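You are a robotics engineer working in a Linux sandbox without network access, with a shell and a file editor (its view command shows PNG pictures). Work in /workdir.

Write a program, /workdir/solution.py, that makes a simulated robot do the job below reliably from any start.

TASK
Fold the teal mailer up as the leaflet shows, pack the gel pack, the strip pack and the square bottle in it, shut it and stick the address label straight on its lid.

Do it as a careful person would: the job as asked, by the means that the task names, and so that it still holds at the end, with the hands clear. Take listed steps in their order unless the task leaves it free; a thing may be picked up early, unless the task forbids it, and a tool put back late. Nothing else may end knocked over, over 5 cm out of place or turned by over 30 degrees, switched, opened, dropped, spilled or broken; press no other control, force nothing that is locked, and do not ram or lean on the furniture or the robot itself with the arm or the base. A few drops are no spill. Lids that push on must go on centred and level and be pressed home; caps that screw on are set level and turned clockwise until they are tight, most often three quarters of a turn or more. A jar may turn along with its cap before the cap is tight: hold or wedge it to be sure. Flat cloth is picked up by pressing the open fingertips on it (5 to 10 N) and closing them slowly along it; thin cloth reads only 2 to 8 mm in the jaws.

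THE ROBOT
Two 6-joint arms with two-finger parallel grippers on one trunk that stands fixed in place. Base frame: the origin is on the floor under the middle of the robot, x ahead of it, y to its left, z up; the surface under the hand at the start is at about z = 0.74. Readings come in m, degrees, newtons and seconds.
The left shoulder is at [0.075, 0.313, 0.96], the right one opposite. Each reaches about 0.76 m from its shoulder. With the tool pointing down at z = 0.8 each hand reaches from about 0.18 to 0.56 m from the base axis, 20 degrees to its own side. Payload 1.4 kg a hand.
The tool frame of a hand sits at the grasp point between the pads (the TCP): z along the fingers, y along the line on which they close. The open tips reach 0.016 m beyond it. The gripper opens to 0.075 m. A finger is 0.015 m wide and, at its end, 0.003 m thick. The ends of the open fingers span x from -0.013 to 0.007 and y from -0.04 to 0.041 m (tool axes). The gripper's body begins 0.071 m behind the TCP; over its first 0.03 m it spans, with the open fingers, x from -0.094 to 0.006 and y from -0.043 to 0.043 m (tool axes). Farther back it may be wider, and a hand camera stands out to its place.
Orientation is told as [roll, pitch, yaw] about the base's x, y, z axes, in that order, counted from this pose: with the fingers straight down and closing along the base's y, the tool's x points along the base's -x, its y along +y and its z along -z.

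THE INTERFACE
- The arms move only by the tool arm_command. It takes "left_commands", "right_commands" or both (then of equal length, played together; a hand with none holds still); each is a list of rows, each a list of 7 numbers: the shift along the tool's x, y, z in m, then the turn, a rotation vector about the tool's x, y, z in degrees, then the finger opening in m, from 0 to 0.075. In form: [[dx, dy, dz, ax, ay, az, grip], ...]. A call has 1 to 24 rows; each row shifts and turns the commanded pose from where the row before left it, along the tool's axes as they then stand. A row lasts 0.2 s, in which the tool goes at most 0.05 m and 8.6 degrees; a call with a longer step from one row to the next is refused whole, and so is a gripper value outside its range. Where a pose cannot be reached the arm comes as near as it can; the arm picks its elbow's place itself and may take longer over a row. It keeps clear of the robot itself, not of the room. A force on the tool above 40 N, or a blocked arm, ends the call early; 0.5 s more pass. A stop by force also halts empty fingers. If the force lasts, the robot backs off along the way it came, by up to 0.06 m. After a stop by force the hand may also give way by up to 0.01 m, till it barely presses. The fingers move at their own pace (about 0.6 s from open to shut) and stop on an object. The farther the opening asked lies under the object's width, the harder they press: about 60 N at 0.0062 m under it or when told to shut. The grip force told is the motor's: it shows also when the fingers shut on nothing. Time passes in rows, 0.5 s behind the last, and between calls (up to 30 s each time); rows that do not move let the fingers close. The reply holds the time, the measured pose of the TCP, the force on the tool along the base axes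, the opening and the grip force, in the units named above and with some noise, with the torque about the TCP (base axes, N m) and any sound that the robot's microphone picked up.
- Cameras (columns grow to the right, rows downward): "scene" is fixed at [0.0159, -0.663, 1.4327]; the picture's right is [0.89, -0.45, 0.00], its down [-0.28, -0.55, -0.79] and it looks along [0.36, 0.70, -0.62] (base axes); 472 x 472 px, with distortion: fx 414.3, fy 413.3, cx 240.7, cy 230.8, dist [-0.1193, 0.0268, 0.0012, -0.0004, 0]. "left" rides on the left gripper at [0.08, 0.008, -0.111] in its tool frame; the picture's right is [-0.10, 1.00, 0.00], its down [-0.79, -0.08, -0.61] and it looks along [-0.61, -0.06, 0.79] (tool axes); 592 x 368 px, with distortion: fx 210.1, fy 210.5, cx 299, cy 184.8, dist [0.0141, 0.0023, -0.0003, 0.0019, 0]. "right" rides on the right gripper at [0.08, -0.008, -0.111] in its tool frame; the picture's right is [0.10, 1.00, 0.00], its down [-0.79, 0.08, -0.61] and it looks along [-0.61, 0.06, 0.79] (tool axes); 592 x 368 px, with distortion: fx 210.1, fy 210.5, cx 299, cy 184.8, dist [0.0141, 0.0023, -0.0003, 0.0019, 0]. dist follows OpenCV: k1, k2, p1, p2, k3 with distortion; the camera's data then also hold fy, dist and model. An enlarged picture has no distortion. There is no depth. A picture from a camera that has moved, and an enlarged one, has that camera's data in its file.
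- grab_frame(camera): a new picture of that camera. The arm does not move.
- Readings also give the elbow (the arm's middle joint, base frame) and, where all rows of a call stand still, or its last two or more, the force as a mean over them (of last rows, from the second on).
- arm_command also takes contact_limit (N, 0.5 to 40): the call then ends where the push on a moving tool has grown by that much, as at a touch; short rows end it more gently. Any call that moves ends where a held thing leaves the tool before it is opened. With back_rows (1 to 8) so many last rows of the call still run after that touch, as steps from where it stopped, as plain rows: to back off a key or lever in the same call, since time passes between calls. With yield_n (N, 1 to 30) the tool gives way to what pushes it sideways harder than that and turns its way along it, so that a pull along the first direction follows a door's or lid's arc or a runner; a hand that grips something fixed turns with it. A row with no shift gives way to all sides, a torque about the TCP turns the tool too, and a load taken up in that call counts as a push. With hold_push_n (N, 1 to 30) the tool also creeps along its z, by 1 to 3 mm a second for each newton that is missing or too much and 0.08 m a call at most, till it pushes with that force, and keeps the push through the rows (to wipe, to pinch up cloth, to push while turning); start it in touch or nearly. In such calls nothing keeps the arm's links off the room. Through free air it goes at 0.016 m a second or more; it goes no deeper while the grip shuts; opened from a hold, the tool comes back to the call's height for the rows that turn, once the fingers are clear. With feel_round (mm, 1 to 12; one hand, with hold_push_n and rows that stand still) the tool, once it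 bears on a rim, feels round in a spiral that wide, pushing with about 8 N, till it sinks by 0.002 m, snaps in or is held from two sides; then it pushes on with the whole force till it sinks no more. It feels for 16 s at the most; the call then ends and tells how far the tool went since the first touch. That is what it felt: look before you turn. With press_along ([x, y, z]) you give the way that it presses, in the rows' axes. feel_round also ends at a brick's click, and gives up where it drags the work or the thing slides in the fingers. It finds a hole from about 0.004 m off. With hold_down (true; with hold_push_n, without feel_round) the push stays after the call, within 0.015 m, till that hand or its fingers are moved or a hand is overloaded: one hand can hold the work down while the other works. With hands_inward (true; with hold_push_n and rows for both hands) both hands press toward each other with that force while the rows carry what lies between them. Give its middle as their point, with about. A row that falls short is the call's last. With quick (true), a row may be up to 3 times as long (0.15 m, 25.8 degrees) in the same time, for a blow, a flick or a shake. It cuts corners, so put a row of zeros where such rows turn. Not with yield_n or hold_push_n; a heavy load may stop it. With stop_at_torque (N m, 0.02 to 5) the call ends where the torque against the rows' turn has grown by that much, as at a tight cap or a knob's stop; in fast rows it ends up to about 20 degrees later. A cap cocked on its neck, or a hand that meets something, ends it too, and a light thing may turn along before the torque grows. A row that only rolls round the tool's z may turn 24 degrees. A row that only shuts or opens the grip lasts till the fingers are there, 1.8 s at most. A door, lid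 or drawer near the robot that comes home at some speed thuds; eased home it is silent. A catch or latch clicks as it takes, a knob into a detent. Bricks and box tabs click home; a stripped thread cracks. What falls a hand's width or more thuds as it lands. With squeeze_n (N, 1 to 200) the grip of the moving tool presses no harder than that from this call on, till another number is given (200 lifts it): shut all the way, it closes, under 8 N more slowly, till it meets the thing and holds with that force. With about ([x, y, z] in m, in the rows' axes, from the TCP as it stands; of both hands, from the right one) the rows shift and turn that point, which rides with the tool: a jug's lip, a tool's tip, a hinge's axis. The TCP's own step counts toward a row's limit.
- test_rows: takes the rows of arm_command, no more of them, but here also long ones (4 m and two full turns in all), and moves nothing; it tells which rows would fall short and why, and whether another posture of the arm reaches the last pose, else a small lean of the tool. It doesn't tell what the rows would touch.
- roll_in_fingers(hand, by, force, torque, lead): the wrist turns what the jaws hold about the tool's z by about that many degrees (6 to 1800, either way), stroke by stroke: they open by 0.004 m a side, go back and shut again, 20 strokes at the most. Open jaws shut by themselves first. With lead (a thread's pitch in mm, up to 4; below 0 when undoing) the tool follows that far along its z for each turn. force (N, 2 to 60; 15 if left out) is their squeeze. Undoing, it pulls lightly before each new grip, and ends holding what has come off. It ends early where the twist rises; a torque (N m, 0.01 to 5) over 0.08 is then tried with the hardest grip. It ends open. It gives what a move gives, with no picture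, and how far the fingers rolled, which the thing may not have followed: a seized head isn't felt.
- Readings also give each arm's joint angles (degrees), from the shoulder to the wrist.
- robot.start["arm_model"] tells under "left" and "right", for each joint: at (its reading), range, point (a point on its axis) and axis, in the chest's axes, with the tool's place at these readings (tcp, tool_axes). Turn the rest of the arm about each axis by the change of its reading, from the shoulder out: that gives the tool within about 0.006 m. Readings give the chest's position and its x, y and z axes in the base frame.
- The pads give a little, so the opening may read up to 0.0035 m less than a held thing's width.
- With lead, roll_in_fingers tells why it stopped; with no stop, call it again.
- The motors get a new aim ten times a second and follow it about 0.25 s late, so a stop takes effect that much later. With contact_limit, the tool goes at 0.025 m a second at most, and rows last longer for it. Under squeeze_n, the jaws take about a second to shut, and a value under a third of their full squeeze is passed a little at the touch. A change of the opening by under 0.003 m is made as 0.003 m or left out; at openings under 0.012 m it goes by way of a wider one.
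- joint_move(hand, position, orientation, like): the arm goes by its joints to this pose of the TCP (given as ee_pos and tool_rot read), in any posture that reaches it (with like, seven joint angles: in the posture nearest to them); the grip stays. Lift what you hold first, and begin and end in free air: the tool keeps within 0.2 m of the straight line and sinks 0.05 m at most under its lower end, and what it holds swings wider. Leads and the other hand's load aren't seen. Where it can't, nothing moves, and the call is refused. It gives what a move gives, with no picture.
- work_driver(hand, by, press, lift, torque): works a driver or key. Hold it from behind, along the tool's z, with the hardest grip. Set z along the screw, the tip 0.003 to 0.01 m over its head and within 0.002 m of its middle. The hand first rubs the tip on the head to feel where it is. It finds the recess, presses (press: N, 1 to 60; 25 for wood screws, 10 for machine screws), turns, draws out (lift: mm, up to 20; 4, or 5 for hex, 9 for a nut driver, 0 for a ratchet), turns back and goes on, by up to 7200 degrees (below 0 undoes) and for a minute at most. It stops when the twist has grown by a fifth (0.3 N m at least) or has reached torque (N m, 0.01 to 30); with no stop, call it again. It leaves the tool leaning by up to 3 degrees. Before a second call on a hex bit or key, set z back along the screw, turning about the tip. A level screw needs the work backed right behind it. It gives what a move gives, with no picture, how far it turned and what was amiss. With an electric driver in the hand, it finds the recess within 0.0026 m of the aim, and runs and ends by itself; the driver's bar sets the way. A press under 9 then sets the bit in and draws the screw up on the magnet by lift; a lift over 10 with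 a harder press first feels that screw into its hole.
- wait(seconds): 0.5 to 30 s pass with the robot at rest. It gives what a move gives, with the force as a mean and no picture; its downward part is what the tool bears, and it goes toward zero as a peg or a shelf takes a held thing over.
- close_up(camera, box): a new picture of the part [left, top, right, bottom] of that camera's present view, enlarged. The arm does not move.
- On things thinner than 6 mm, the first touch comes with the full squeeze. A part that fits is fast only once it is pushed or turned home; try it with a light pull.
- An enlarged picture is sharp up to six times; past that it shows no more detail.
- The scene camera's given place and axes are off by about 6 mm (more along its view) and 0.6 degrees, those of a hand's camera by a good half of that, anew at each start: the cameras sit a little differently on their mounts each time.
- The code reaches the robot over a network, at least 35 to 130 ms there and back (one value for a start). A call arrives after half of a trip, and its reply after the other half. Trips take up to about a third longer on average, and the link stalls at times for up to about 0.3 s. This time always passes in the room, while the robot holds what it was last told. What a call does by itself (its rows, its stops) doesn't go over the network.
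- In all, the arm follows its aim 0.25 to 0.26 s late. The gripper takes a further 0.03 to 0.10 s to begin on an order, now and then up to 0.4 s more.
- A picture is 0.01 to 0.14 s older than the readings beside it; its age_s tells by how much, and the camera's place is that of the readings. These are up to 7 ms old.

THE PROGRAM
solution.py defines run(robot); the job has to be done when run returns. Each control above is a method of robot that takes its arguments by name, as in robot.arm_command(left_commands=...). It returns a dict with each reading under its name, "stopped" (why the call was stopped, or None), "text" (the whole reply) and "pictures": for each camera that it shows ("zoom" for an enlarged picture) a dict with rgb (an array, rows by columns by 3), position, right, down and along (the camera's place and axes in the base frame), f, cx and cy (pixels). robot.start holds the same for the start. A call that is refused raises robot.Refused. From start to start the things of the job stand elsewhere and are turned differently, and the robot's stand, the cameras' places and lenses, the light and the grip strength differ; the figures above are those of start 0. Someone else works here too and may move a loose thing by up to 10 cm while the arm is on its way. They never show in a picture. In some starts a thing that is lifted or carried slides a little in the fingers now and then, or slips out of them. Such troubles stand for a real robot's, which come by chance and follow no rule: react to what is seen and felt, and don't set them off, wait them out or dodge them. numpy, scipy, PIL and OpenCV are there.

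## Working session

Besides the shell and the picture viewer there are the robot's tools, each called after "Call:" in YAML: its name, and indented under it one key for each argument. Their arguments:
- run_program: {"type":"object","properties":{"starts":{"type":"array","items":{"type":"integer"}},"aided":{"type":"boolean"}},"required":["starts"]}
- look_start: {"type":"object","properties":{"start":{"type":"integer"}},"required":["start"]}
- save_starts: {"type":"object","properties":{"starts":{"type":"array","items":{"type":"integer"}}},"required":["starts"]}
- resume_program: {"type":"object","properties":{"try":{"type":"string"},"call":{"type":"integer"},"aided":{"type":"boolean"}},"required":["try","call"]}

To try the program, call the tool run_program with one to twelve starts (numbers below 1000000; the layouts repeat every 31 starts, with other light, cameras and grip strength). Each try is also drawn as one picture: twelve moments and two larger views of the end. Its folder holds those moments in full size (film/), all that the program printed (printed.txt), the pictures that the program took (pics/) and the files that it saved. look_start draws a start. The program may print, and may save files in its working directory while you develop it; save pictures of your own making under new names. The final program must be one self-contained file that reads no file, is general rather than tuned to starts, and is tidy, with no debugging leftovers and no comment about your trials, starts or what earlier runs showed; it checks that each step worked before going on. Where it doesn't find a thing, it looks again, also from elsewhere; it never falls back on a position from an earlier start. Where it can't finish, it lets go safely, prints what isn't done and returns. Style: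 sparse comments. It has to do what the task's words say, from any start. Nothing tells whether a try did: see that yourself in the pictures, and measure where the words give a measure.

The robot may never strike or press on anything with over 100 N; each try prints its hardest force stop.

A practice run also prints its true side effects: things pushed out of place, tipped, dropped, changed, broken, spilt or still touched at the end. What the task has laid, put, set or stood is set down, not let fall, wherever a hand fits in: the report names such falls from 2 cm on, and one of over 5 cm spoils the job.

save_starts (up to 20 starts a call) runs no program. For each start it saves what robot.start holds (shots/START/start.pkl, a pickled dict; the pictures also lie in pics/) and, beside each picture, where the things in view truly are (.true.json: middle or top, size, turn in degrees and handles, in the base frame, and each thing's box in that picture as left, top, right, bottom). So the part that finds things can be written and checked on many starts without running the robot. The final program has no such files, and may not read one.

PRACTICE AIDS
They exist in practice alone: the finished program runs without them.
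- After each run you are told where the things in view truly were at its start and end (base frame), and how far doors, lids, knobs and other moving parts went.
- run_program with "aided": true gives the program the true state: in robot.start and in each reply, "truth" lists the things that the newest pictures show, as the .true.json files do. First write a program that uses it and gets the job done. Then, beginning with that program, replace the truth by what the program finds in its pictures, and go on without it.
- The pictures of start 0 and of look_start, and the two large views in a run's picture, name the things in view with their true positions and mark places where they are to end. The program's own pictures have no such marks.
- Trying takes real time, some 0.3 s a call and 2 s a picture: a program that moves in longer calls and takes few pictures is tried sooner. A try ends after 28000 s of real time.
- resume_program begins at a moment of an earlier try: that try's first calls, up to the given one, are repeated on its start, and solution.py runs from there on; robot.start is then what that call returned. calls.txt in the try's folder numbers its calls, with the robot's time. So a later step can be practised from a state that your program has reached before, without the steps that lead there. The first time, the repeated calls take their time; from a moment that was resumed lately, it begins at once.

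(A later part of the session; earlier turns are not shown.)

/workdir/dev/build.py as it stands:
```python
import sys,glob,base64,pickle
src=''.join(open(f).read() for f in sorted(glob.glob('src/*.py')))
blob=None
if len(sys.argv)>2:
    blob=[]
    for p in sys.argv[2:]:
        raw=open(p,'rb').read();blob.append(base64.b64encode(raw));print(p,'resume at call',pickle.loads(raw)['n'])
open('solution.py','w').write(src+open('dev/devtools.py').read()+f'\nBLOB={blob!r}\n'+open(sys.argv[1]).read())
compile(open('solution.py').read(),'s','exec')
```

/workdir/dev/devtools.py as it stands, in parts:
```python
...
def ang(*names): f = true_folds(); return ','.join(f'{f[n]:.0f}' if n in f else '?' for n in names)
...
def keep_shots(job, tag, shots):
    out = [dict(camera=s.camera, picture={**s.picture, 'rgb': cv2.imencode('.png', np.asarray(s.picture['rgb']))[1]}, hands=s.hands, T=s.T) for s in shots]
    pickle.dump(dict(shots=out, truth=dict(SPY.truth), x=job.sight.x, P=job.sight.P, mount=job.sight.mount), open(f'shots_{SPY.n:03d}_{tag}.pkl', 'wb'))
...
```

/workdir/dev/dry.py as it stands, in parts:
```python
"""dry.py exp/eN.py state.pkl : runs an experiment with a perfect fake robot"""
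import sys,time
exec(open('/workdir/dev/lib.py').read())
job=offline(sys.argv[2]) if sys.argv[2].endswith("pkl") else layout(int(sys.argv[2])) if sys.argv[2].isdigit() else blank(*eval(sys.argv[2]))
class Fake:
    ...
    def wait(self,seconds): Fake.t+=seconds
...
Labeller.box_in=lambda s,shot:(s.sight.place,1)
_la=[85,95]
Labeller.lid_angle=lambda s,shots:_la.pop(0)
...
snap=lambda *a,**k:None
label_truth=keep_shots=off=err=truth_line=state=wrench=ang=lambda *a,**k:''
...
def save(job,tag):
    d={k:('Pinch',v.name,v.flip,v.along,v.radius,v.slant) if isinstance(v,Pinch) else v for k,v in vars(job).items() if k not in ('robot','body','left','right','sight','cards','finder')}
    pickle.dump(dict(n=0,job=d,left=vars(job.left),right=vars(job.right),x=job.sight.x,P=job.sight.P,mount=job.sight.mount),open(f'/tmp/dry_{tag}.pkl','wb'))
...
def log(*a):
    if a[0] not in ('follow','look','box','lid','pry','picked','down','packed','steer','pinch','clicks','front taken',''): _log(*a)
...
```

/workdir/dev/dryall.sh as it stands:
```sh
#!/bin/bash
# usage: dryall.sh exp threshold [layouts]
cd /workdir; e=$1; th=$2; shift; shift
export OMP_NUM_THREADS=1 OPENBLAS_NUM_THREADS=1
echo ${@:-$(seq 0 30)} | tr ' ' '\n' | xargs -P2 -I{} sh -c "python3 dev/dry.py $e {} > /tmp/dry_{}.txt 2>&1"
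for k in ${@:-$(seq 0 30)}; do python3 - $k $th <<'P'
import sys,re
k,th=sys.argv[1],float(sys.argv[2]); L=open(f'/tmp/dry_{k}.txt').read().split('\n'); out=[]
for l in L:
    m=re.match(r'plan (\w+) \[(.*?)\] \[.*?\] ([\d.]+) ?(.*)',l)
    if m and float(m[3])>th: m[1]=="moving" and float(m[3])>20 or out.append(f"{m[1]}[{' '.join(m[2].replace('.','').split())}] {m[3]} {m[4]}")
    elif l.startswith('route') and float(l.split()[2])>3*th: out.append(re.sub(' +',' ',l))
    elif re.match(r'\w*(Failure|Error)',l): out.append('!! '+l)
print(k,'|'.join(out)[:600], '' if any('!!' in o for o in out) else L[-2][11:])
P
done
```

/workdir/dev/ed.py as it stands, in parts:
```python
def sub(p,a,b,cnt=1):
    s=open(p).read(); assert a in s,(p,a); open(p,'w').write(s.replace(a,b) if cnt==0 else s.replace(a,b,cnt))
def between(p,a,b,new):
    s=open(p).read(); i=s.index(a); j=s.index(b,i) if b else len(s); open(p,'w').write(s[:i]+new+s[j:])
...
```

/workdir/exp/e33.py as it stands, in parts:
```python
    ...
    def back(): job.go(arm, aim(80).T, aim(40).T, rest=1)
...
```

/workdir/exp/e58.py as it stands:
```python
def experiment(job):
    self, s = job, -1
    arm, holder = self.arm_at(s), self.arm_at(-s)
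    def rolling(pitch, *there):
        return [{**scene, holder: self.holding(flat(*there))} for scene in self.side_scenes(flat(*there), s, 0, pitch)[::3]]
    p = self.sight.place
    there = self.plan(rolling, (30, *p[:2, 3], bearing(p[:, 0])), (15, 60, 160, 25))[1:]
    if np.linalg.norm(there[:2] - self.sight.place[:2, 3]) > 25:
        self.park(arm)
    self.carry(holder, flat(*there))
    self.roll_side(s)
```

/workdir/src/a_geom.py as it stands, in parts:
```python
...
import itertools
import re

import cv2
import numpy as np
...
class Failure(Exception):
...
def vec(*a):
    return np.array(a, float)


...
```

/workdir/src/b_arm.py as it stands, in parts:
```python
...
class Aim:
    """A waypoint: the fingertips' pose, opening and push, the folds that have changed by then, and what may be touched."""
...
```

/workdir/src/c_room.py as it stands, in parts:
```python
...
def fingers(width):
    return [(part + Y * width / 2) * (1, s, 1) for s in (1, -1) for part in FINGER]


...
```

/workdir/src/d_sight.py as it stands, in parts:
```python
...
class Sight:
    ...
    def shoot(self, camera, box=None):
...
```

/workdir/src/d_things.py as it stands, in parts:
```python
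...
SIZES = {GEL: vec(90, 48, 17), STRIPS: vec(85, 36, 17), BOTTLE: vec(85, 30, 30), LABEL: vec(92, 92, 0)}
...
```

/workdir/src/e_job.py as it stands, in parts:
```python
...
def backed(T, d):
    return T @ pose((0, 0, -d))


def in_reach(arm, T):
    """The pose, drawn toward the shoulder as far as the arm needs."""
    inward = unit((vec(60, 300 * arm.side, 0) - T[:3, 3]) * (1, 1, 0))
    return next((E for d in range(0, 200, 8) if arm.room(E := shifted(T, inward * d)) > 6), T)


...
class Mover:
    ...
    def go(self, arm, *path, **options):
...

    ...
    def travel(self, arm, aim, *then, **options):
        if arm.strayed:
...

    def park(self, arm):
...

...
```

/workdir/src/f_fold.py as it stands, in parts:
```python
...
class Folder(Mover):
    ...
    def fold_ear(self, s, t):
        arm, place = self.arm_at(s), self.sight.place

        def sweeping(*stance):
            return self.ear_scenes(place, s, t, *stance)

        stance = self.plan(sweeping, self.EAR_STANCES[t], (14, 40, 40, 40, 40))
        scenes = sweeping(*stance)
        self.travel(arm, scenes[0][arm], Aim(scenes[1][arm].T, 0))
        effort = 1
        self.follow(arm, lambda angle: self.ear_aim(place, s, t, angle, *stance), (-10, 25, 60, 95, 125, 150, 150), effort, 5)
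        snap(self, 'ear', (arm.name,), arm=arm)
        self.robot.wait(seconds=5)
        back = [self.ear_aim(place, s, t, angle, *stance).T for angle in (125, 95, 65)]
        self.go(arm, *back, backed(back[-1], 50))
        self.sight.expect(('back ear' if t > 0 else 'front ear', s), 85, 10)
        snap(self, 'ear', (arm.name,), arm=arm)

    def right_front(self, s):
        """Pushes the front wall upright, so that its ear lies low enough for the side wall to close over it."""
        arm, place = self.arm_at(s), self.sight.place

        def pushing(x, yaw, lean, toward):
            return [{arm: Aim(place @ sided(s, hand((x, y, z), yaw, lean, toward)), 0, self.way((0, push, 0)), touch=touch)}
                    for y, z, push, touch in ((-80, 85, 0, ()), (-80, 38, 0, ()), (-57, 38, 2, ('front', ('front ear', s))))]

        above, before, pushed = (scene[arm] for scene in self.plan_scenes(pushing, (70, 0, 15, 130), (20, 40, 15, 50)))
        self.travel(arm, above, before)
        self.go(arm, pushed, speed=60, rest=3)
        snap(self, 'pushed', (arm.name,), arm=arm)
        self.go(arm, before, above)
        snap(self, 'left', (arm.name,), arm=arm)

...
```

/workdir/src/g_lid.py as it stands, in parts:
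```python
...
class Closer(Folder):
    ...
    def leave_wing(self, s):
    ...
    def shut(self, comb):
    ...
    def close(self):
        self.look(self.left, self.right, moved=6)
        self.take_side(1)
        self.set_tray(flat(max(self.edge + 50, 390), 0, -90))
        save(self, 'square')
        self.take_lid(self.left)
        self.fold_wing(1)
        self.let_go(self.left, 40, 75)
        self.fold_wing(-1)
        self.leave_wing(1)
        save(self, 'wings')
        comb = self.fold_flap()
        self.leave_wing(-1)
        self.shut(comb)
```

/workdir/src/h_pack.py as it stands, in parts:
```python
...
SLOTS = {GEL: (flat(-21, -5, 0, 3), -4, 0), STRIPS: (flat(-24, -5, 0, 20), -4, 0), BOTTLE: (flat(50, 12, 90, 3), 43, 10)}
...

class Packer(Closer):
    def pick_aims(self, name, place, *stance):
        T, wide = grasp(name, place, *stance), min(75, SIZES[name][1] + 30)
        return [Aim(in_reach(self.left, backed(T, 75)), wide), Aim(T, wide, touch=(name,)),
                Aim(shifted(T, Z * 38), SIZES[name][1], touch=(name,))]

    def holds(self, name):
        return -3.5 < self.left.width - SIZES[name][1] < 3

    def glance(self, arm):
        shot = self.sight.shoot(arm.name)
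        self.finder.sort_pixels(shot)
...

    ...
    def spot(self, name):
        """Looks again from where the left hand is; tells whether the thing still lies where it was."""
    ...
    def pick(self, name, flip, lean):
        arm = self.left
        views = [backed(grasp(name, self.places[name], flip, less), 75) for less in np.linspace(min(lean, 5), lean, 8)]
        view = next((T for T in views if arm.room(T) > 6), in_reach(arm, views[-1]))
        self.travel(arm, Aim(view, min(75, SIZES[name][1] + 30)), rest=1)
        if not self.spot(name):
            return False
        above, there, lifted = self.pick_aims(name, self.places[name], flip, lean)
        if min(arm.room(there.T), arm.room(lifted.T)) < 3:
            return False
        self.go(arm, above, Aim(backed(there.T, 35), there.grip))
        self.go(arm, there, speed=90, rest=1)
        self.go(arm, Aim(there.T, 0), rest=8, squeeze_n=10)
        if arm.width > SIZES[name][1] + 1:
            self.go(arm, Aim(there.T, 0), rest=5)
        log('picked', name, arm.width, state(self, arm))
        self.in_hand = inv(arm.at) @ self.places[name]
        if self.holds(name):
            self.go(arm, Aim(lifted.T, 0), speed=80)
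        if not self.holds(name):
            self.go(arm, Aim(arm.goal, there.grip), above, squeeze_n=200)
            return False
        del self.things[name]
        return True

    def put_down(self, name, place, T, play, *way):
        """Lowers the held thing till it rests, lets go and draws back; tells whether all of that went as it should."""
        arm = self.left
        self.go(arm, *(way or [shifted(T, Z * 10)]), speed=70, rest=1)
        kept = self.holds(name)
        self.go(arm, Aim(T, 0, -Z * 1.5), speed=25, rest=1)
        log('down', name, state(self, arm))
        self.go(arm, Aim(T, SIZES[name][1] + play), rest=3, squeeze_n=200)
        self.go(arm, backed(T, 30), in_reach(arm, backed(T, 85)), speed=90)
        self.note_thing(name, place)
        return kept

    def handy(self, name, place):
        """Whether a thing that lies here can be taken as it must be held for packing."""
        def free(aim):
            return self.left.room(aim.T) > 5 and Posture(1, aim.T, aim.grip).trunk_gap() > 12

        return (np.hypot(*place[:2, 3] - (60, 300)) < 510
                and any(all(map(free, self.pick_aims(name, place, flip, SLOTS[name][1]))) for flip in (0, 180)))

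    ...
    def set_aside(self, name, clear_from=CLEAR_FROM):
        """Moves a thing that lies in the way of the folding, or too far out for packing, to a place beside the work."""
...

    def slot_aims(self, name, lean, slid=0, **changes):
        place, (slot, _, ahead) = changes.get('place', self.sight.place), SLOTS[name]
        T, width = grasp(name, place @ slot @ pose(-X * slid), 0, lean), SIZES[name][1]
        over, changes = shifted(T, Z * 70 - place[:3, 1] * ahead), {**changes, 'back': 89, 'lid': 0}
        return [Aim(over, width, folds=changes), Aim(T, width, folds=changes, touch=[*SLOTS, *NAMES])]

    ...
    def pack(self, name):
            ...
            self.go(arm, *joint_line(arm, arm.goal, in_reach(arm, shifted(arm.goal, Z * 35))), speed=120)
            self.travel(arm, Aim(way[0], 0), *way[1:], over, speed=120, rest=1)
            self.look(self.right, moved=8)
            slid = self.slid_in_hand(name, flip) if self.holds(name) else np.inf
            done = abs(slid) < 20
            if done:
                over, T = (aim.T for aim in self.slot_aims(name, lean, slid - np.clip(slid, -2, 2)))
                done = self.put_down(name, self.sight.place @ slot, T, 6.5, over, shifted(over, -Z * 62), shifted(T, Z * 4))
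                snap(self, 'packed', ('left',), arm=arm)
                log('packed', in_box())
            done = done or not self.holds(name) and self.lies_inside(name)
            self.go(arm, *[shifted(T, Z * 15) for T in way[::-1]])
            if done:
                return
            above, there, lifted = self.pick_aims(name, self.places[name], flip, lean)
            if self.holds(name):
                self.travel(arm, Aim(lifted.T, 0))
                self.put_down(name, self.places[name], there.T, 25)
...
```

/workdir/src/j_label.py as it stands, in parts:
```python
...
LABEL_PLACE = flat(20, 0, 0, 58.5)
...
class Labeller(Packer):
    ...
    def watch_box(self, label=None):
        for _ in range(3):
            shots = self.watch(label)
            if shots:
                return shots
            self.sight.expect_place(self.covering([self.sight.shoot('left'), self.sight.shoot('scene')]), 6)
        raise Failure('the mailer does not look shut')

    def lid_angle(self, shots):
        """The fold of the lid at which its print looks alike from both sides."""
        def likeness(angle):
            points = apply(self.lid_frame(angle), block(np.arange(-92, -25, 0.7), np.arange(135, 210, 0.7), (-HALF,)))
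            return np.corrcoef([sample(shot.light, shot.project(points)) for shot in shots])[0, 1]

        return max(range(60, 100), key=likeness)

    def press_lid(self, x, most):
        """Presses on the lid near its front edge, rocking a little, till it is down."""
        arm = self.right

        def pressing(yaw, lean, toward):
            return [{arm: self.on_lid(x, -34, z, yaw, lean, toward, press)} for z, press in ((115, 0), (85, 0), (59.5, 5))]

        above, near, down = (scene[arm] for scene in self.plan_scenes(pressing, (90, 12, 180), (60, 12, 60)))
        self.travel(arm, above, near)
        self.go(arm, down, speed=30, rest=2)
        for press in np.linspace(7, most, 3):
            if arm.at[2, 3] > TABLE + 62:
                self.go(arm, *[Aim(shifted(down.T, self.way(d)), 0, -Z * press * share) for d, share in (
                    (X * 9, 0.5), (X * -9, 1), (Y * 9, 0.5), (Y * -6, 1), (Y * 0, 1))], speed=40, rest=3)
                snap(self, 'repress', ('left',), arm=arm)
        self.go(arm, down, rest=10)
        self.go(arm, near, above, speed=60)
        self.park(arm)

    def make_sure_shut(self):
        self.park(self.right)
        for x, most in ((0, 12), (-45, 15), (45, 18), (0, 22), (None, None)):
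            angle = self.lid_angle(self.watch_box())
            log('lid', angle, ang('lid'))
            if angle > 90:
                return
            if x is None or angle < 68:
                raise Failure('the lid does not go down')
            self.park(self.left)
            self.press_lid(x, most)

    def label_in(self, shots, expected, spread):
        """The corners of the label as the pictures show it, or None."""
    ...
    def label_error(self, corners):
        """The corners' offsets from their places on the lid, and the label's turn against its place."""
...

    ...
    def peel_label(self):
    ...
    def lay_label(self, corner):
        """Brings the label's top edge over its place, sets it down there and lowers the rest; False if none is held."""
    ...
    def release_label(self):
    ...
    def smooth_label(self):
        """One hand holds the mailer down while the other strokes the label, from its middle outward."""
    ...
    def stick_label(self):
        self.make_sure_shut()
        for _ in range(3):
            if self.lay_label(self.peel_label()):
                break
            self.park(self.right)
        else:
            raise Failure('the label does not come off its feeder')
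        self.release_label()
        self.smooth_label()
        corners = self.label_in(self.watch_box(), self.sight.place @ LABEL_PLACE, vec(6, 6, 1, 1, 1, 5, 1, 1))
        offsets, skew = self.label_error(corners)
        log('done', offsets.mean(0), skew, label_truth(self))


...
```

```bash
cd /workdir; cat src/d_sight.py
```

```text
# ---------------------------------------------------------------- seeing

CELL = 4.0
GRID = np.dstack(np.meshgrid(np.arange(-150, 1100, CELL), np.arange(-750, 750, CELL), TABLE, indexing='ij'))


def stencil(outlines, yaw):
    size = int(np.linalg.norm(np.vstack(outlines)[:, :2], axis=1).max() / CELL) + 2
    out = np.zeros((2 * size + 1, 2 * size + 1), 'f4')
    for outline in outlines:
        corners = (outline @ turn(Z * yaw).T)[:, 1::-1] / CELL + size
        cv2.fillConvexPoly(out, cv2.convexHull(np.round(corners).astype('i4')), 1)
    return out


def mean_under(layer, mask):
    return cv2.filter2D(layer.astype('f4'), -1, mask / mask.sum(), borderType=cv2.BORDER_CONSTANT)


def best_place(scores, step):
    """The best score and its place, where scores(yaw) rates each cell of the grid."""
    score, (j, i), yaw = max((*cv2.minMaxLoc(scores(yaw))[1::2], yaw) for yaw in range(0, 360, step))
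    return score, flat(*GRID[i, j, :2], yaw)


def given_pose(picture):
    u, _, v = np.linalg.svd(np.array([picture['right'], picture['down'], picture['along']]).T)
    return pose(np.array(picture['position']) * 1000, u @ v)


def sample(image, uv):
    uv = np.clip(uv, -50, 5000).astype('f4')
    grid = uv if uv.ndim == 3 else uv[None]
    out = cv2.remap(image, grid[..., 0], grid[..., 1], cv2.INTER_LINEAR, borderMode=cv2.BORDER_REPLICATE)
    return out if uv.ndim == 3 else out[0]


class Shot:
    def __init__(self, camera, picture, body):
        self.camera, self.picture = camera, picture
        self.rgb = np.asarray(picture['rgb'], 'f4')
        r, g, b = cv2.split(self.rgb)
        self.teal = g - r - np.maximum(0, b - g)
        self.light = (r + g + b) / 3
        self.card = (cv2.blur(self.teal, (3, 3)) > 0.2 * cv2.blur(g, (3, 3)) + 3).astype('f4')
        self.vote = self.card - ((r > 1.1 * b) & (self.light > 80))
        self.given = given_pose(picture)
        self.hands = {arm.name: (arm.read, arm.width) for arm in (body.left, body.right)}
        self.T = self.given

    def project(self, points, T=None):
        c = self.picture
        d = apply(inv(self.T if T is None else T), points)
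        z = np.maximum(d[..., 2], 1)
        x, y = d[..., 0] / z, d[..., 1] / z
        k1, k2, p1, p2, _ = c.get('dist', [0] * 5)
        r2 = np.minimum(x * x + y * y, 3.5)
        g = 1 + k1 * r2 + k2 * r2 * r2
        return np.stack([c['f'] * (x * g + 2 * p1 * x * y + p2 * (r2 + 2 * np.minimum(x * x, 4))) + c['cx'],
                         c.get('fy', c['f']) * (y * g + p1 * (r2 + 2 * np.minimum(y * y, 4)) + 2 * p2 * x * y)
                         + c['cy']], -1)

    def rays(self, uv):
        c = self.picture
        K = np.array([[c['f'], 0, c['cx']], [0, c.get('fy', c['f']), c['cy']], [0, 0, 1]])
        xy = cv2.undistortPoints(np.asarray(uv, float).reshape(-1, 1, 2), K, np.array(c.get('dist', [0.0] * 5)))[:, 0]
        return np.c_[xy, np.ones(len(xy))] @ self.T[:3, :3].T

    def on_level(self, uv, z):
        d = self.rays(uv)
        return self.T[:3, 3] + d * ((z - self.T[2, 3]) / d[:, 2:])

    def covered(self, placed):
        mask = np.zeros(self.teal.shape, 'u1')
        for name, T in zip(NAMES, placed):
            corners = apply(T, PANELS[name][3])
            if apply(inv(self.T), corners)[:, 2].min() > 20:
                cv2.fillConvexPoly(mask, np.round(self.project(corners)).astype('i4'), 1)
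        return mask

    def overlap(self, place, folds):
        """How well the mailer, placed and folded like this, would cover the teal in the picture and not the table."""
        mask = self.covered([place @ T for T in frames(folds).values()])
        return (self.vote * mask).sum() / max(self.card.sum(), 0.05 * mask.size)

    def within(self, uv, border=4):
        h, w = self.teal.shape
        return (uv[..., 0] > border) & (uv[..., 0] < w - border) & (uv[..., 1] > border) & (uv[..., 1] < h - border)


def through_card(eye, points, placed, own):
    """Which points are hidden from the eye by another panel."""
    hidden = np.zeros(len(points), bool)
    for k, name in enumerate(NAMES):
        back = inv(placed[k])
        e, p = apply(back, eye), apply(back, points)
        t = (HALF - e[2]) / (p[:, 2] - e[2] + 1e-9)
        hit = e[:2] + t[:, None] * (p - e)[:, :2]
        corners = PANELS[name][3][:, :2]
        along = unit(np.roll(corners, -1, 0) - corners)
        normal = np.c_[along[:, 1], -along[:, 0]]
        inside = (hit @ normal.T - (corners * normal).sum(1)).max(1) < 2
        hidden |= inside & (t > 0) & (t < 1) & (own != k)
    return hidden


class Sight:
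    """Keeps one estimate of the joint offsets, the camera mounts, the mailer's place and its folds."""
    BIAS = {'left': slice(0, 6), 'right': slice(6, 12)}
    MOUNT = {'left': slice(12, 18), 'right': slice(18, 24), 'scene': slice(24, 30)}
    PLACE, FOLDS, SIZE = slice(30, 36), slice(36, 52), 52
    PLAY = vec(0.17, 0.1, 0.15, 0.2, 0.12, 0.25)

    def __init__(self, robot, body):
        self.robot, self.body = robot, body
        self.x = np.zeros(self.SIZE)
        spread = [1, 1, 1, 2, 2, 2.5] * 2 + [3, 3, 3, 0.4, 0.4, 0.4] * 2 + [7, 7, 12, 0.7, 0.7, 0.7] + [0.01] * 22
        self.P = np.diag(np.square(spread))
        self.mount = {name: inv(getattr(body, name).read) @ given_pose(robot.start['pictures'][name]) for name in SIDE}

    def place_of(self, x):
        px, py, yaw, lift, *tilt = x[self.PLACE]
        return flat(px, py, yaw, TABLE + lift) @ pose(R=turn((*tilt, 0)))

    @property
    def place(self):
        return self.place_of(self.x)

    @property
    def folds(self):
        return dict(zip(CREASES, self.x[self.FOLDS]))

    def reset(self, i, value, spread):
        self.P[i, :] = self.P[:, i] = 0
        self.x[i], self.P[i, i] = value, spread ** 2

    def expect(self, name, angle, spread):
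        self.reset(self.FOLDS.start + CREASES.index(name), angle, spread)

    def expect_place(self, T, spread):
        for k, (value, scale) in enumerate(((T[0, 3], 1), (T[1, 3], 1), (bearing(T[:, 0]), 0.5))):
            self.reset(self.PLACE.start + k, value, spread * scale)

    def camera_of(self, shot, x, play=0):
        m = x[self.MOUNT[shot.camera]]
        fix = pose(m[:3], turn(m[3:]))
        if shot.camera == 'scene':
            return shot.given @ fix
        hand = getattr(self.body, shot.camera).to_true(shot.hands[shot.camera][0], x[self.BIAS[shot.camera]] + play)
        return hand @ self.mount[shot.camera] @ fix

    def shoot(self, camera, box=None):
        if box is None:
            picture = self.robot.grab_frame(camera=camera)['pictures'][camera]
        else:
            picture = self.robot.close_up(camera=camera, box=[int(v) for v in box])['pictures']['zoom']
        shot = Shot(camera, picture, self.body)
        shot.T = self.camera_of(shot, self.x)
        return shot

    def zoom(self, camera, points, margin=8):
        """An enlarged picture around these points."""
        whole = Shot(camera, self.robot.start['pictures'][camera], self.body)
        uv = whole.project(points, self.camera_of(whole, self.x))
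        size = np.array(whole.teal.shape[::-1])
        low, high = np.clip(uv.min(0) - margin, 0, size), np.clip(uv.max(0) + margin, 0, size)
        span = size * max(((high - low) / size).max(), 0.17)
        if span[0] > 0.85 * size[0]:
            return self.shoot(camera)
        corner = np.clip((low + high - span) / 2, 0, size - span)
        return self.shoot(camera, [*corner, *(corner + span)])

    def hand_mask(self, shot, grow=5):
        mask = np.zeros(shot.teal.shape, 'u1')
        for name, (read, width) in shot.hands.items():
            T = getattr(self.body, name).to_true(read)
            for k, part in enumerate(CASING + fingers(width)):
                points = apply(T, part)
                if (name != shot.camera or k not in (1, 2, 3)) and apply(inv(shot.T), points)[:, 2].min() > 5:
                    cv2.fillConvexPoly(mask, cv2.convexHull(np.clip(shot.project(points), -3e3, 3e3).astype('i4')), 1)
        return cv2.dilate(mask, np.ones((grow, grow), 'u1')).astype('f4')

    def keep(self, x, P):
        self.x, self.P = x[:self.SIZE].copy(), P[:self.SIZE, :self.SIZE].copy()
        for name in SIDE:
            getattr(self.body, name).bias = self.x[self.BIAS[name]].copy()

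    def see_fingertips(self, arm):
        """Finds how the camera sits on its mount from the tips of the open fingers."""
        tips = np.array([(4.5, s * (arm.width / 2 + 1), 0) for s in (1, -1)])
        shot = self.zoom(arm.name, apply(arm.at, tips), 30)
        level = np.percentile(shot.rgb[..., 1], 70)
        dark = cv2.morphologyEx((cv2.blur(shot.rgb[..., 1], (3, 3)) < 0.6 * level).astype('u1'), cv2.MORPH_OPEN,
                                np.ones((5, 5), 'u1'))
        _, blobs = cv2.connectedComponents(dark)
        seen = []
        for tip in tips:
            end, root = shot.project(apply(arm.at, [tip, tip + (-4, np.sign(tip[1]) * 3, -28)]))
            u, v = np.clip(root, 0, np.array(dark.shape[::-1]) - 1).astype(int)
            pixels = np.argwhere(blobs == blobs[v, u])[:, ::-1]
            reach = pixels @ unit(end - root)
            seen.append(pixels[reach > reach.max() - 3].mean(0) + 2 * unit(end - root))
            if not dark[v, u] or np.linalg.norm(seen[-1] - end) > 0.085 * shot.picture['f']:
                return False

        def miss(x):
            return (shot.project(apply(arm.to_true(arm.read, x[self.BIAS[arm.name]]), tips),
                                 self.camera_of(shot, x)) - seen).ravel() / 1.5

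        J = np.array([(miss(self.x + d) - miss(self.x)) * 100 for d in np.eye(self.SIZE) / 100]).T
        S = np.linalg.inv(J @ self.P @ J.T + np.eye(4))
        if miss(self.x) @ S @ miss(self.x) > 25:
            return False
        gain = self.P @ J.T @ S
        self.keep(self.x - gain @ miss(self.x), self.P - gain @ J @ self.P)
        return True

    def find_blank(self, shots):
        """Searches the whole table for the flat blank; returns the share of it that was seen."""
        votes = [sample(shot.vote, uv) * shot.within(uv) for shot in shots for uv in [shot.project(GRID)]]
        votes = sum(votes) / np.maximum(sum(map(abs, votes)), 1)
        outlines = [panel[3] for panel in PANELS.values()]
        score, place = best_place(lambda yaw: mean_under(votes, stencil(outlines, yaw)), 3)
        self.expect_place(place, 20)
        return score

    def panels_of(self, x):
        place = self.place_of(x)
        return np.array([place @ T for T in frames(dict(zip(CREASES, x[self.FOLDS]))).values()])

    def match_edges(self, shot, placed, reach):
        """Pairs visible points of the cut edges with edges in the picture."""
        eye = shot.T[:3, 3]
        T = placed[EDGE_PANEL]
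        world = np.einsum('nij,nj->ni', T[:, :3, :3], EDGE_AT) + T[:, :3, 3]
        face = np.sign(((eye - world) * T[:, :3, 2]).sum(1))[:, None] * HALF
        local, world = EDGE_AT + face * Z, world + face * T[:, :3, 2]
        out = np.einsum('nij,nj->ni', T[:, :3, :3], EDGE_OUT)
        uv = shot.project(world)
        along = shot.project(world + np.cross(T[:, :3, 2], out)) - uv
        n = unit(np.c_[along[:, 1], -along[:, 0]])
        n *= np.sign(((shot.project(world + out) - uv) * n).sum(1))[:, None]
        ok = shot.within(uv) & ~through_card(eye, world, placed, EDGE_PANEL) & (sample(shot.masked, uv) < 0.5)
        ok &= (sample(shot.covered(placed), uv + 4 * n) == 0) | (abs(EDGE_AT[:, :2]) < (95, 50)).all(1) & (self.folds['back'] < 30)
        steps = np.arange(-reach, reach + 0.1, 0.5)
        line, d = uv[:, None] + n[:, None] * steps[:, None], n[:, None]
        drop = sample(shot.teal, line - d) - sample(shot.teal, line + d)
        fair = (sample(shot.card, line - 2.5 * d) > 0.5) & (sample(shot.card, line + 2.5 * d) < 0.5) \
            & (sample(shot.masked, line + 2 * d) < 0.5) & shot.within(line)
        k = (drop * fair * (1 - 0.4 * abs(steps) / reach)).argmax(1)
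        peak = (drop * fair)[np.arange(len(k)), k]
        w = np.maximum(drop - peak[:, None] / 2, 0) * (abs(steps - steps[k][:, None]) < 2)
        found = uv + n * ((w * steps).sum(1) / (w.sum(1) + 1e-9))[:, None]
        shown = ok.sum()
        ok &= peak > 8
        return EDGE_PANEL[ok], local[ok], found[ok], n[ok], shown

    def fit(self, shots, reaches=(10, 7, 5, 3, 3)):
        """Fits the estimate to the pictures; returns the share of the visible outline that agrees."""
        size = self.SIZE + 6 * len(shots)
        x = prior = np.r_[self.x, np.zeros(size - self.SIZE)]
        weight = np.diag(np.r_[np.zeros(self.SIZE), np.tile(self.PLAY, len(shots)) ** -2.0])
        weight[:self.SIZE, :self.SIZE] = np.linalg.inv(self.P)

        def cameras(x):
            return [self.camera_of(shot, x, play) for shot, play in zip(shots, x[self.SIZE:].reshape(-1, 6))]

        def misses(eyes, placed):
            out = []
            for shot, eye, (k, local, found, n, _) in zip(shots, eyes, pairs):
                world = np.einsum('nij,nj->ni', placed[k, :3, :3], local) + placed[k, :3, 3]
                out.append(((shot.project(world, eye) - found) * n).sum(1))
            return np.concatenate(out)

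        for shot, eye in zip(shots, cameras(x)):
            shot.T = eye
            shot.masked = self.hand_mask(shot)
        for reach in reaches:
            eyes, placed = cameras(x), self.panels_of(x)
            for shot, eye in zip(shots, eyes):
                shot.T = eye
            pairs = [self.match_edges(shot, placed, reach) for shot in shots]
            r = misses(eyes, placed)
            J = np.array([(misses(eyes, self.panels_of(x + d)) if self.PLACE.start <= i < self.SIZE else
                           misses(cameras(x + d), placed)) - r for i, d in enumerate(np.eye(size) / 100)]).T * 100
            step = np.zeros(size)
            for scale in (reach, reach / 2, reach / 4, reach / 5):
                w = 1 / (1 + ((r + J @ step) / scale) ** 2) / (0.6 * reach) ** 2
                H = weight + J.T @ (J * w[:, None])
                step = -np.linalg.solve(H, weight @ (x - prior) + J.T @ (w * r))
            x = x + step
        for shot, eye in zip(shots, cameras(x)):
            shot.T = eye
        share = (abs(r + J @ step) < 1.5).sum() / max(40, sum(pair[4] for pair in pairs))
        if share > 0.4:
            self.keep(x, np.linalg.inv(H))
        return share
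```

```bash
cd /workdir; python3 - <<'E'
exec(open('/workdir/dev/ed.py').read())
T='/workdir/src/d_things.py';H='/workdir/src/h_pack.py';J='/workdir/src/j_label.py'
sub(F,'''85, 10)
        snap(self, 'ear', (arm.name,), arm=arm)''','''85, 10)
        keep_shots(self, 'ear', [self.sight.shoot(arm.name)]); log('ear', s, t, ang(('back ear' if t > 0 else 'front ear', s)))''')
sub(F,'''        snap(self, 'ear', (arm.name,), arm=arm)
        self.robot.wait(seconds=5)''','''        self.robot.wait(seconds=5)''')
sub(F,'''        snap(self, 'pushed', (arm.name,), arm=arm)
        self.go(arm, before, above)
        snap(self, 'left', (arm.name,), arm=arm)''','''        self.go(arm, before, above)''')
sub(H,"""                snap(self, 'packed', ('left',), arm=arm)
""","""                keep_shots(self, 'inside', [self.glance(arm)])
""")
sub(H,"        del self.things[name]\n        return True","        del self.things[name]\n        self.carried = name, flip, lean\n        return True")
sub(H,'''        self.go(arm, Aim(T, SIZES[name][1] + play), rest=3, squeeze_n=200)
''','''        self.go(arm, Aim(T, SIZES[name][1] + play), rest=3, squeeze_n=200)
        self.carried = None
''')
sub(H,"class Packer(Closer):\n","class Packer(Closer):\n    carried = None\n\n")
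sub(H,'''            above, there, lifted = self.pick_aims(name, self.places[name], flip, lean)
            if self.holds(name):
                self.travel(arm, Aim(lifted.T, 0))
                self.put_down(name, self.places[name], there.T, 25)
            else:
                self.go(arm, Aim(arm.goal, above.grip), squeeze_n=200)
                self.spot(name)
''','''            if not self.put_back(name, flip, lean):
                self.spot(name)
''')
sub(H,'''    def handy(self''','''    def put_back(self, name, *stance):
        """Returns the thing to where it was taken; False if it has left the fingers."""
        arm, (above, there, lifted) = self.left, self.pick_aims(name, self.places[name], *stance)
        if not self.holds(name):
            self.carried = None
            self.go(arm, Aim(arm.goal, above.grip), squeeze_n=200)
            return False
        self.travel(arm, Aim(lifted.T, 0))
        return self.put_down(name, self.places[name], there.T, 25)

    def handy(self''')
sub(H,'''    def slot_aims(''','''    def make_room(self):
        for name in sorted(SLOTS, key=lambda name: np.hypot(*self.places[name][:2, 3] - (60, 400))):
            self.set_aside(name)
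        self.park(self.left)

    def slot_aims(''')
sub(G,'''        self.leave_wing(-1)
        self.shut(comb)
''','''        self.leave_wing(-1)
        self.shut(comb)
        self.park(self.right)
        self.park(self.left)
''')
sub(J,'''        self.park(self.right)
        for x, most in''','''        for x, most in''')
between(J,"        self.make_sure_shut()\n        for _ in range(3)",None,'''        for _ in range(3):
            if self.lay_label(self.peel_label()):
                break
            self.park(self.right)
        else:
            raise Failure('the label does not come off its feeder')
        self.release_label()
        self.smooth_label()
        shots = self.watch_box()
        self.park(self.left)
        corners = self.label_in(shots, self.sight.place @ LABEL_PLACE, vec(6, 6, 1, 1, 1, 5, 1, 1))
        if corners is None:
            raise Failure('the label is not to be seen on the lid')
        offsets, skew = self.label_error(corners)
        log('done', offsets.mean(0), skew, self.lid_angle(shots), label_truth(self))
        if abs(skew) > 4 or np.linalg.norm(offsets.mean(0)) > 8:
            raise Failure(f'the label sits {np.linalg.norm(offsets.mean(0)):.0f} mm and {abs(skew):.0f} degrees off its place')


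# ---------------------------------------------------------------- the job

class Job(Labeller):
    def stand_down(self):
        """Sets down what is carried, opens both hands and draws them back."""
        if self.carried:
            with suppress(Failure, self.robot.Refused):
                self.put_back(*self.carried)
        for arm in (self.left, self.right):
            with suppress(Failure, self.robot.Refused):
                self.go(arm, Aim(arm.at), Aim(arm.at, min(75, max(36, arm.width + 10))), rest=2, squeeze_n=200)
        for arm in (self.left, self.right):
            with suppress(Failure, self.robot.Refused):
                self.go(arm, in_reach(arm, backed(arm.goal, 70)), speed=80)
                self.park(arm)

    def work(self):
        steps = [('find the things', self.survey), ('make room', self.make_room), ('fold the front wall', self.fold_front),
                 ('fold the back wall', self.fold_back), ('fold the side walls', self.fold_sides), ('pack', self.fill),
                 ('fold the lid in', self.close), ('see that it is shut', self.make_sure_shut),
                 ('stick the label straight', self.stick_label)]
        for k, (_, step) in enumerate(steps):
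            try:
                step()
                save(self, step.__name__)
            except (Failure, self.robot.Refused) as trouble:
                log(traceback.format_exc())
                print(f'Stopped: {trouble}. Not done: {", ".join(name for name, _ in steps[k:])}.')
                return self.stand_down()
        print('The mailer is folded, packed, shut and labelled.')


def run(robot):
    Job(robot).work()
''')
sub(A,"import re\n","import re\nfrom contextlib import suppress\n")
open('/workdir/exp/e60.py','w').write("def experiment(job):\n    job.work()\n")
sub('/workdir/dev/dry.py',"import sys,time","import sys,time,traceback")
sub('/workdir/dev/dry.py',"_la=[85,95]","_la=[85,95,95]")
sub('/workdir/dev/dryall.sh',"elif re.match(r'\\w*(Failure|Error)',l)","elif re.match(r'\\w*(Failure|Error|Stopped)',l)")
E
cat dev/lib.py | head -50; python3 dev/dry.py exp/e60.py 3 | tail -8 | cut -c1-160
```

```text
import glob,pickle,sys
exec(''.join(open(f).read() for f in sorted(glob.glob('/workdir/src/*.py'))))
np.set_printoptions(precision=1,suppress=True,linewidth=200)
def offline(path):
    d=pickle.load(open(path,'rb'));st=pickle.load(open('/workdir/shots/0/start.pkl','rb'))
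    job=Job(type('R',(),dict(start=st)))
    vars(job).update({k: Pinch(*v[1:]) if isinstance(v, tuple) and v[:1] == ('Pinch',) else v for k, v in d['job'].items()}); vars(job.left).update(d['left']); vars(job.right).update(d['right'])
    job.sight.mount=d['mount'];job.sight.keep(d['x'],d['P']);return job
def log(*a): print(*[round(float(v),2) if isinstance(v,(float,np.floating)) else v for v in a])
def blank(x=450,y=0,yaw=-90,folds={}):
    job=Job(type('R',(),dict(start=pickle.load(open('/workdir/shots/0/start.pkl','rb')))))
    job.sight.expect_place(flat(x,y,yaw),1)
    for k,v in folds.items(): job.sight.expect(k,v,1)
    for a in (job.left,job.right): a.restart(job.rest_pose(a));a.read=a.wanted;a.grip=0
    return job
def layout(k):
    """A dry job on a layout, from the truth."""
    T=pickle.load(open('/workdir/dev/layouts.pkl','rb'))[k]; m=T['teal mailer']
    job=blank(m['centre'][0]*1000,m['centre'][1]*1000,m['yaw'])
    job.edge=200 if k in (4,7,8,17,18,20,21) else 250 if k in (0,5,22,23,24,27) else 350 if k in (6,12,14,15,28,29,30) else 300
    for n in SIZES: job.note_thing(n,flat(T[n]['centre'][0]*1000,T[n]['centre'][1]*1000,T[n]['yaw'],TABLE+75*(n==LABEL)))
    job.things['border']=np.vstack([block((job.edge+460,),range(-250,250,12),(TABLE,)),block(range(job.edge+30,700,12),(590,),(TABLE,))])
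    return job
def load_shots(path):
    d=pickle.load(open(path,'rb')); job=blank(); job.sight.mount=d['mount']; job.sight.keep(d['x'],d['P']); out=[]
    for s in d['shots']:
        shot=Shot(s['camera'],{**s['picture'],'rgb':cv2.imdecode(s['picture']['rgb'],1)},job.body); shot.hands=s['hands']; shot.T=s['T']; out.append(shot)
    return job,out,d['truth']
def paint(shot,*masks):
    im=np.ascontiguousarray(shot.rgb[...,::-1]).astype('u1')
    for m,c in zip(masks,((0,0,255),(0,255,0),(255,0,0),(0,255,255))):
        cv2.drawContours(im,cv2.findContours(np.asarray(m).astype('u1'),cv2.RETR_LIST,cv2.CHAIN_APPROX_NONE)[0],-1,c,1)
    return im
def sheet(ims,cols,scale=1,out='/workdir/pics/m.png'):
    ims=[cv2.resize(i,None,fx=scale,fy=scale,interpolation=cv2.INTER_AREA if scale<1 else cv2.INTER_CUBIC) for i in ims]
    h,w=max(i.shape[0] for i in ims),max(i.shape[1] for i in ims)
    ims=[np.pad(i,((0,h-i.shape[0]),(0,w-i.shape[1]),(0,0))) for i in ims]
    while len(ims)%cols: ims.append(ims[0]*0)
    cv2.imwrite(out,np.vstack([np.hstack(ims[i:i+cols]) for i in range(0,len(ims),cols)]))
def off(*a): return ''
hover [ 0.5 12.5 57.3  0.2  0.  11.  -0.2 -0.  11.   0.7 15.3 62.6] [ 0.  0. -0.] 
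plan pinning [60. 22. 20.] [ 49.  94. 123.  50.  50.  27.] 0.0 
plan stroking [18. 80. 31.  9.] [ 42.  87. 106.  50.  50.  19.] 0.0 
plan viewing [ 20.   0. 170.  90.  22.] [ 28. 205. 217.  50.  50.  50.] 0.0 
plan viewing [-90.  10. 150.  70.  25.] [ 33. 183. 201.  50.  50.  50.] 0.0 
done [0. 0. 0.] -0.0 95 
The mailer is folded, packed, shut and labelled.
robot time 775 cpu 17.6
```

```bash
cd /workdir; dev/dryall.sh exp/e60.py 1.5 2>&1 | cut -c1-220; python3 dev/build.py exp/e60.py
```

```text
0  791 cpu 14.4
1  732 cpu 16.0
2 rolling[33 399 41 -80] 7.23 1r.casing:wR=-3 1r.finger:wR=-7 789 cpu 13.9
3 rolling[33 430 118 -75] 7.31 1r.casing:wR=-3 1r.finger:wR=-7 775 cpu 18.8
4  790 cpu 29.9
5  821 cpu 20.7
6 rolling[33 478 98 -79] 7.32 1r.casing:wR=-3 1r.finger:wR=-7 798 cpu 16.8
7  787 cpu 29.7
8 bringing[-1 1 -1 62 2 361 -13 -46] 2.94 0l.trunk=-12 844 cpu 48.8
9  791 cpu 14.8
10 rolling[33 404 23 -75] 7.23 1r.casing:wR=-3 1r.finger:wR=-7 772 cpu 13.9
11 rolling[33 433 105 -77] 7.31 1r.casing:wR=-3 1r.finger:wR=-7 786 cpu 14.0
12 moving[0 180 29] 15.8 1l.reach[-12.  86.  14.  80.  29.  88.]=-9 2l.reach[-12.  81.  14.  84.  29.  88.]=-13|rolling[33 478 98 -79] 7.32 1r.casing:wR=-3 1r.finger:wR=-7 832 cpu 46.9
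13 rolling[33 433 105 -77] 7.31 1r.casing:wR=-3 1r.finger:wR=-7 780 cpu 16.0
14  794 cpu 28.0
15 rolling[33 478 98 -79] 7.32 1r.casing:wR=-3 1r.finger:wR=-7|labelling[1 16 32 28] 1.56 3r.reach[  43.    4.  161.  -47.  -22. -115.]=3 4r.reach[  43.   40.  160.  -82.  -22. -115.]=3 5r.reach[  47.   35.  168.  -83.  
16 rolling[33 403 20 -75] 7.23 1r.casing:wR=-3 1r.finger:wR=-7 811 cpu 26.0
17 bringing[1 -1 1 39 -10 343 -12 -53] 1.77  810 cpu 34.5
18  817 cpu 23.5
19  781 cpu 16.2
20  807 cpu 34.0
21  804 cpu 35.8
22  788 cpu 16.6
23 moving[3 0 27] 5.54 2l.reach[-1. 81. 14. 84. 27. 88.]=-8 805 cpu 36.2
24  804 cpu 19.2
25  792 cpu 17.7
26  794 cpu 16.9
27 bringing[1 -1 1 43 12 352 -29 -70] 1.64  844 cpu 35.8
28 rolling[33 478 98 -79] 7.32 1r.casing:wR=-3 1r.finger:wR=-7 796 cpu 21.2
29 rolling[33 469 133 -79] 7.51 0r.casing:address label=7 1r.casing:wR=-3 1r.finger:wR=-7 826 cpu 36.1
30 moving[0 180 42] 4.29 2l.reach[  5.  83.  14.  69. -40. -69.]=-6|rolling[33 476 152 -79] 7.21 1r.casing:wR=-3 1r.finger:wR=-7 776 cpu 57.1
```

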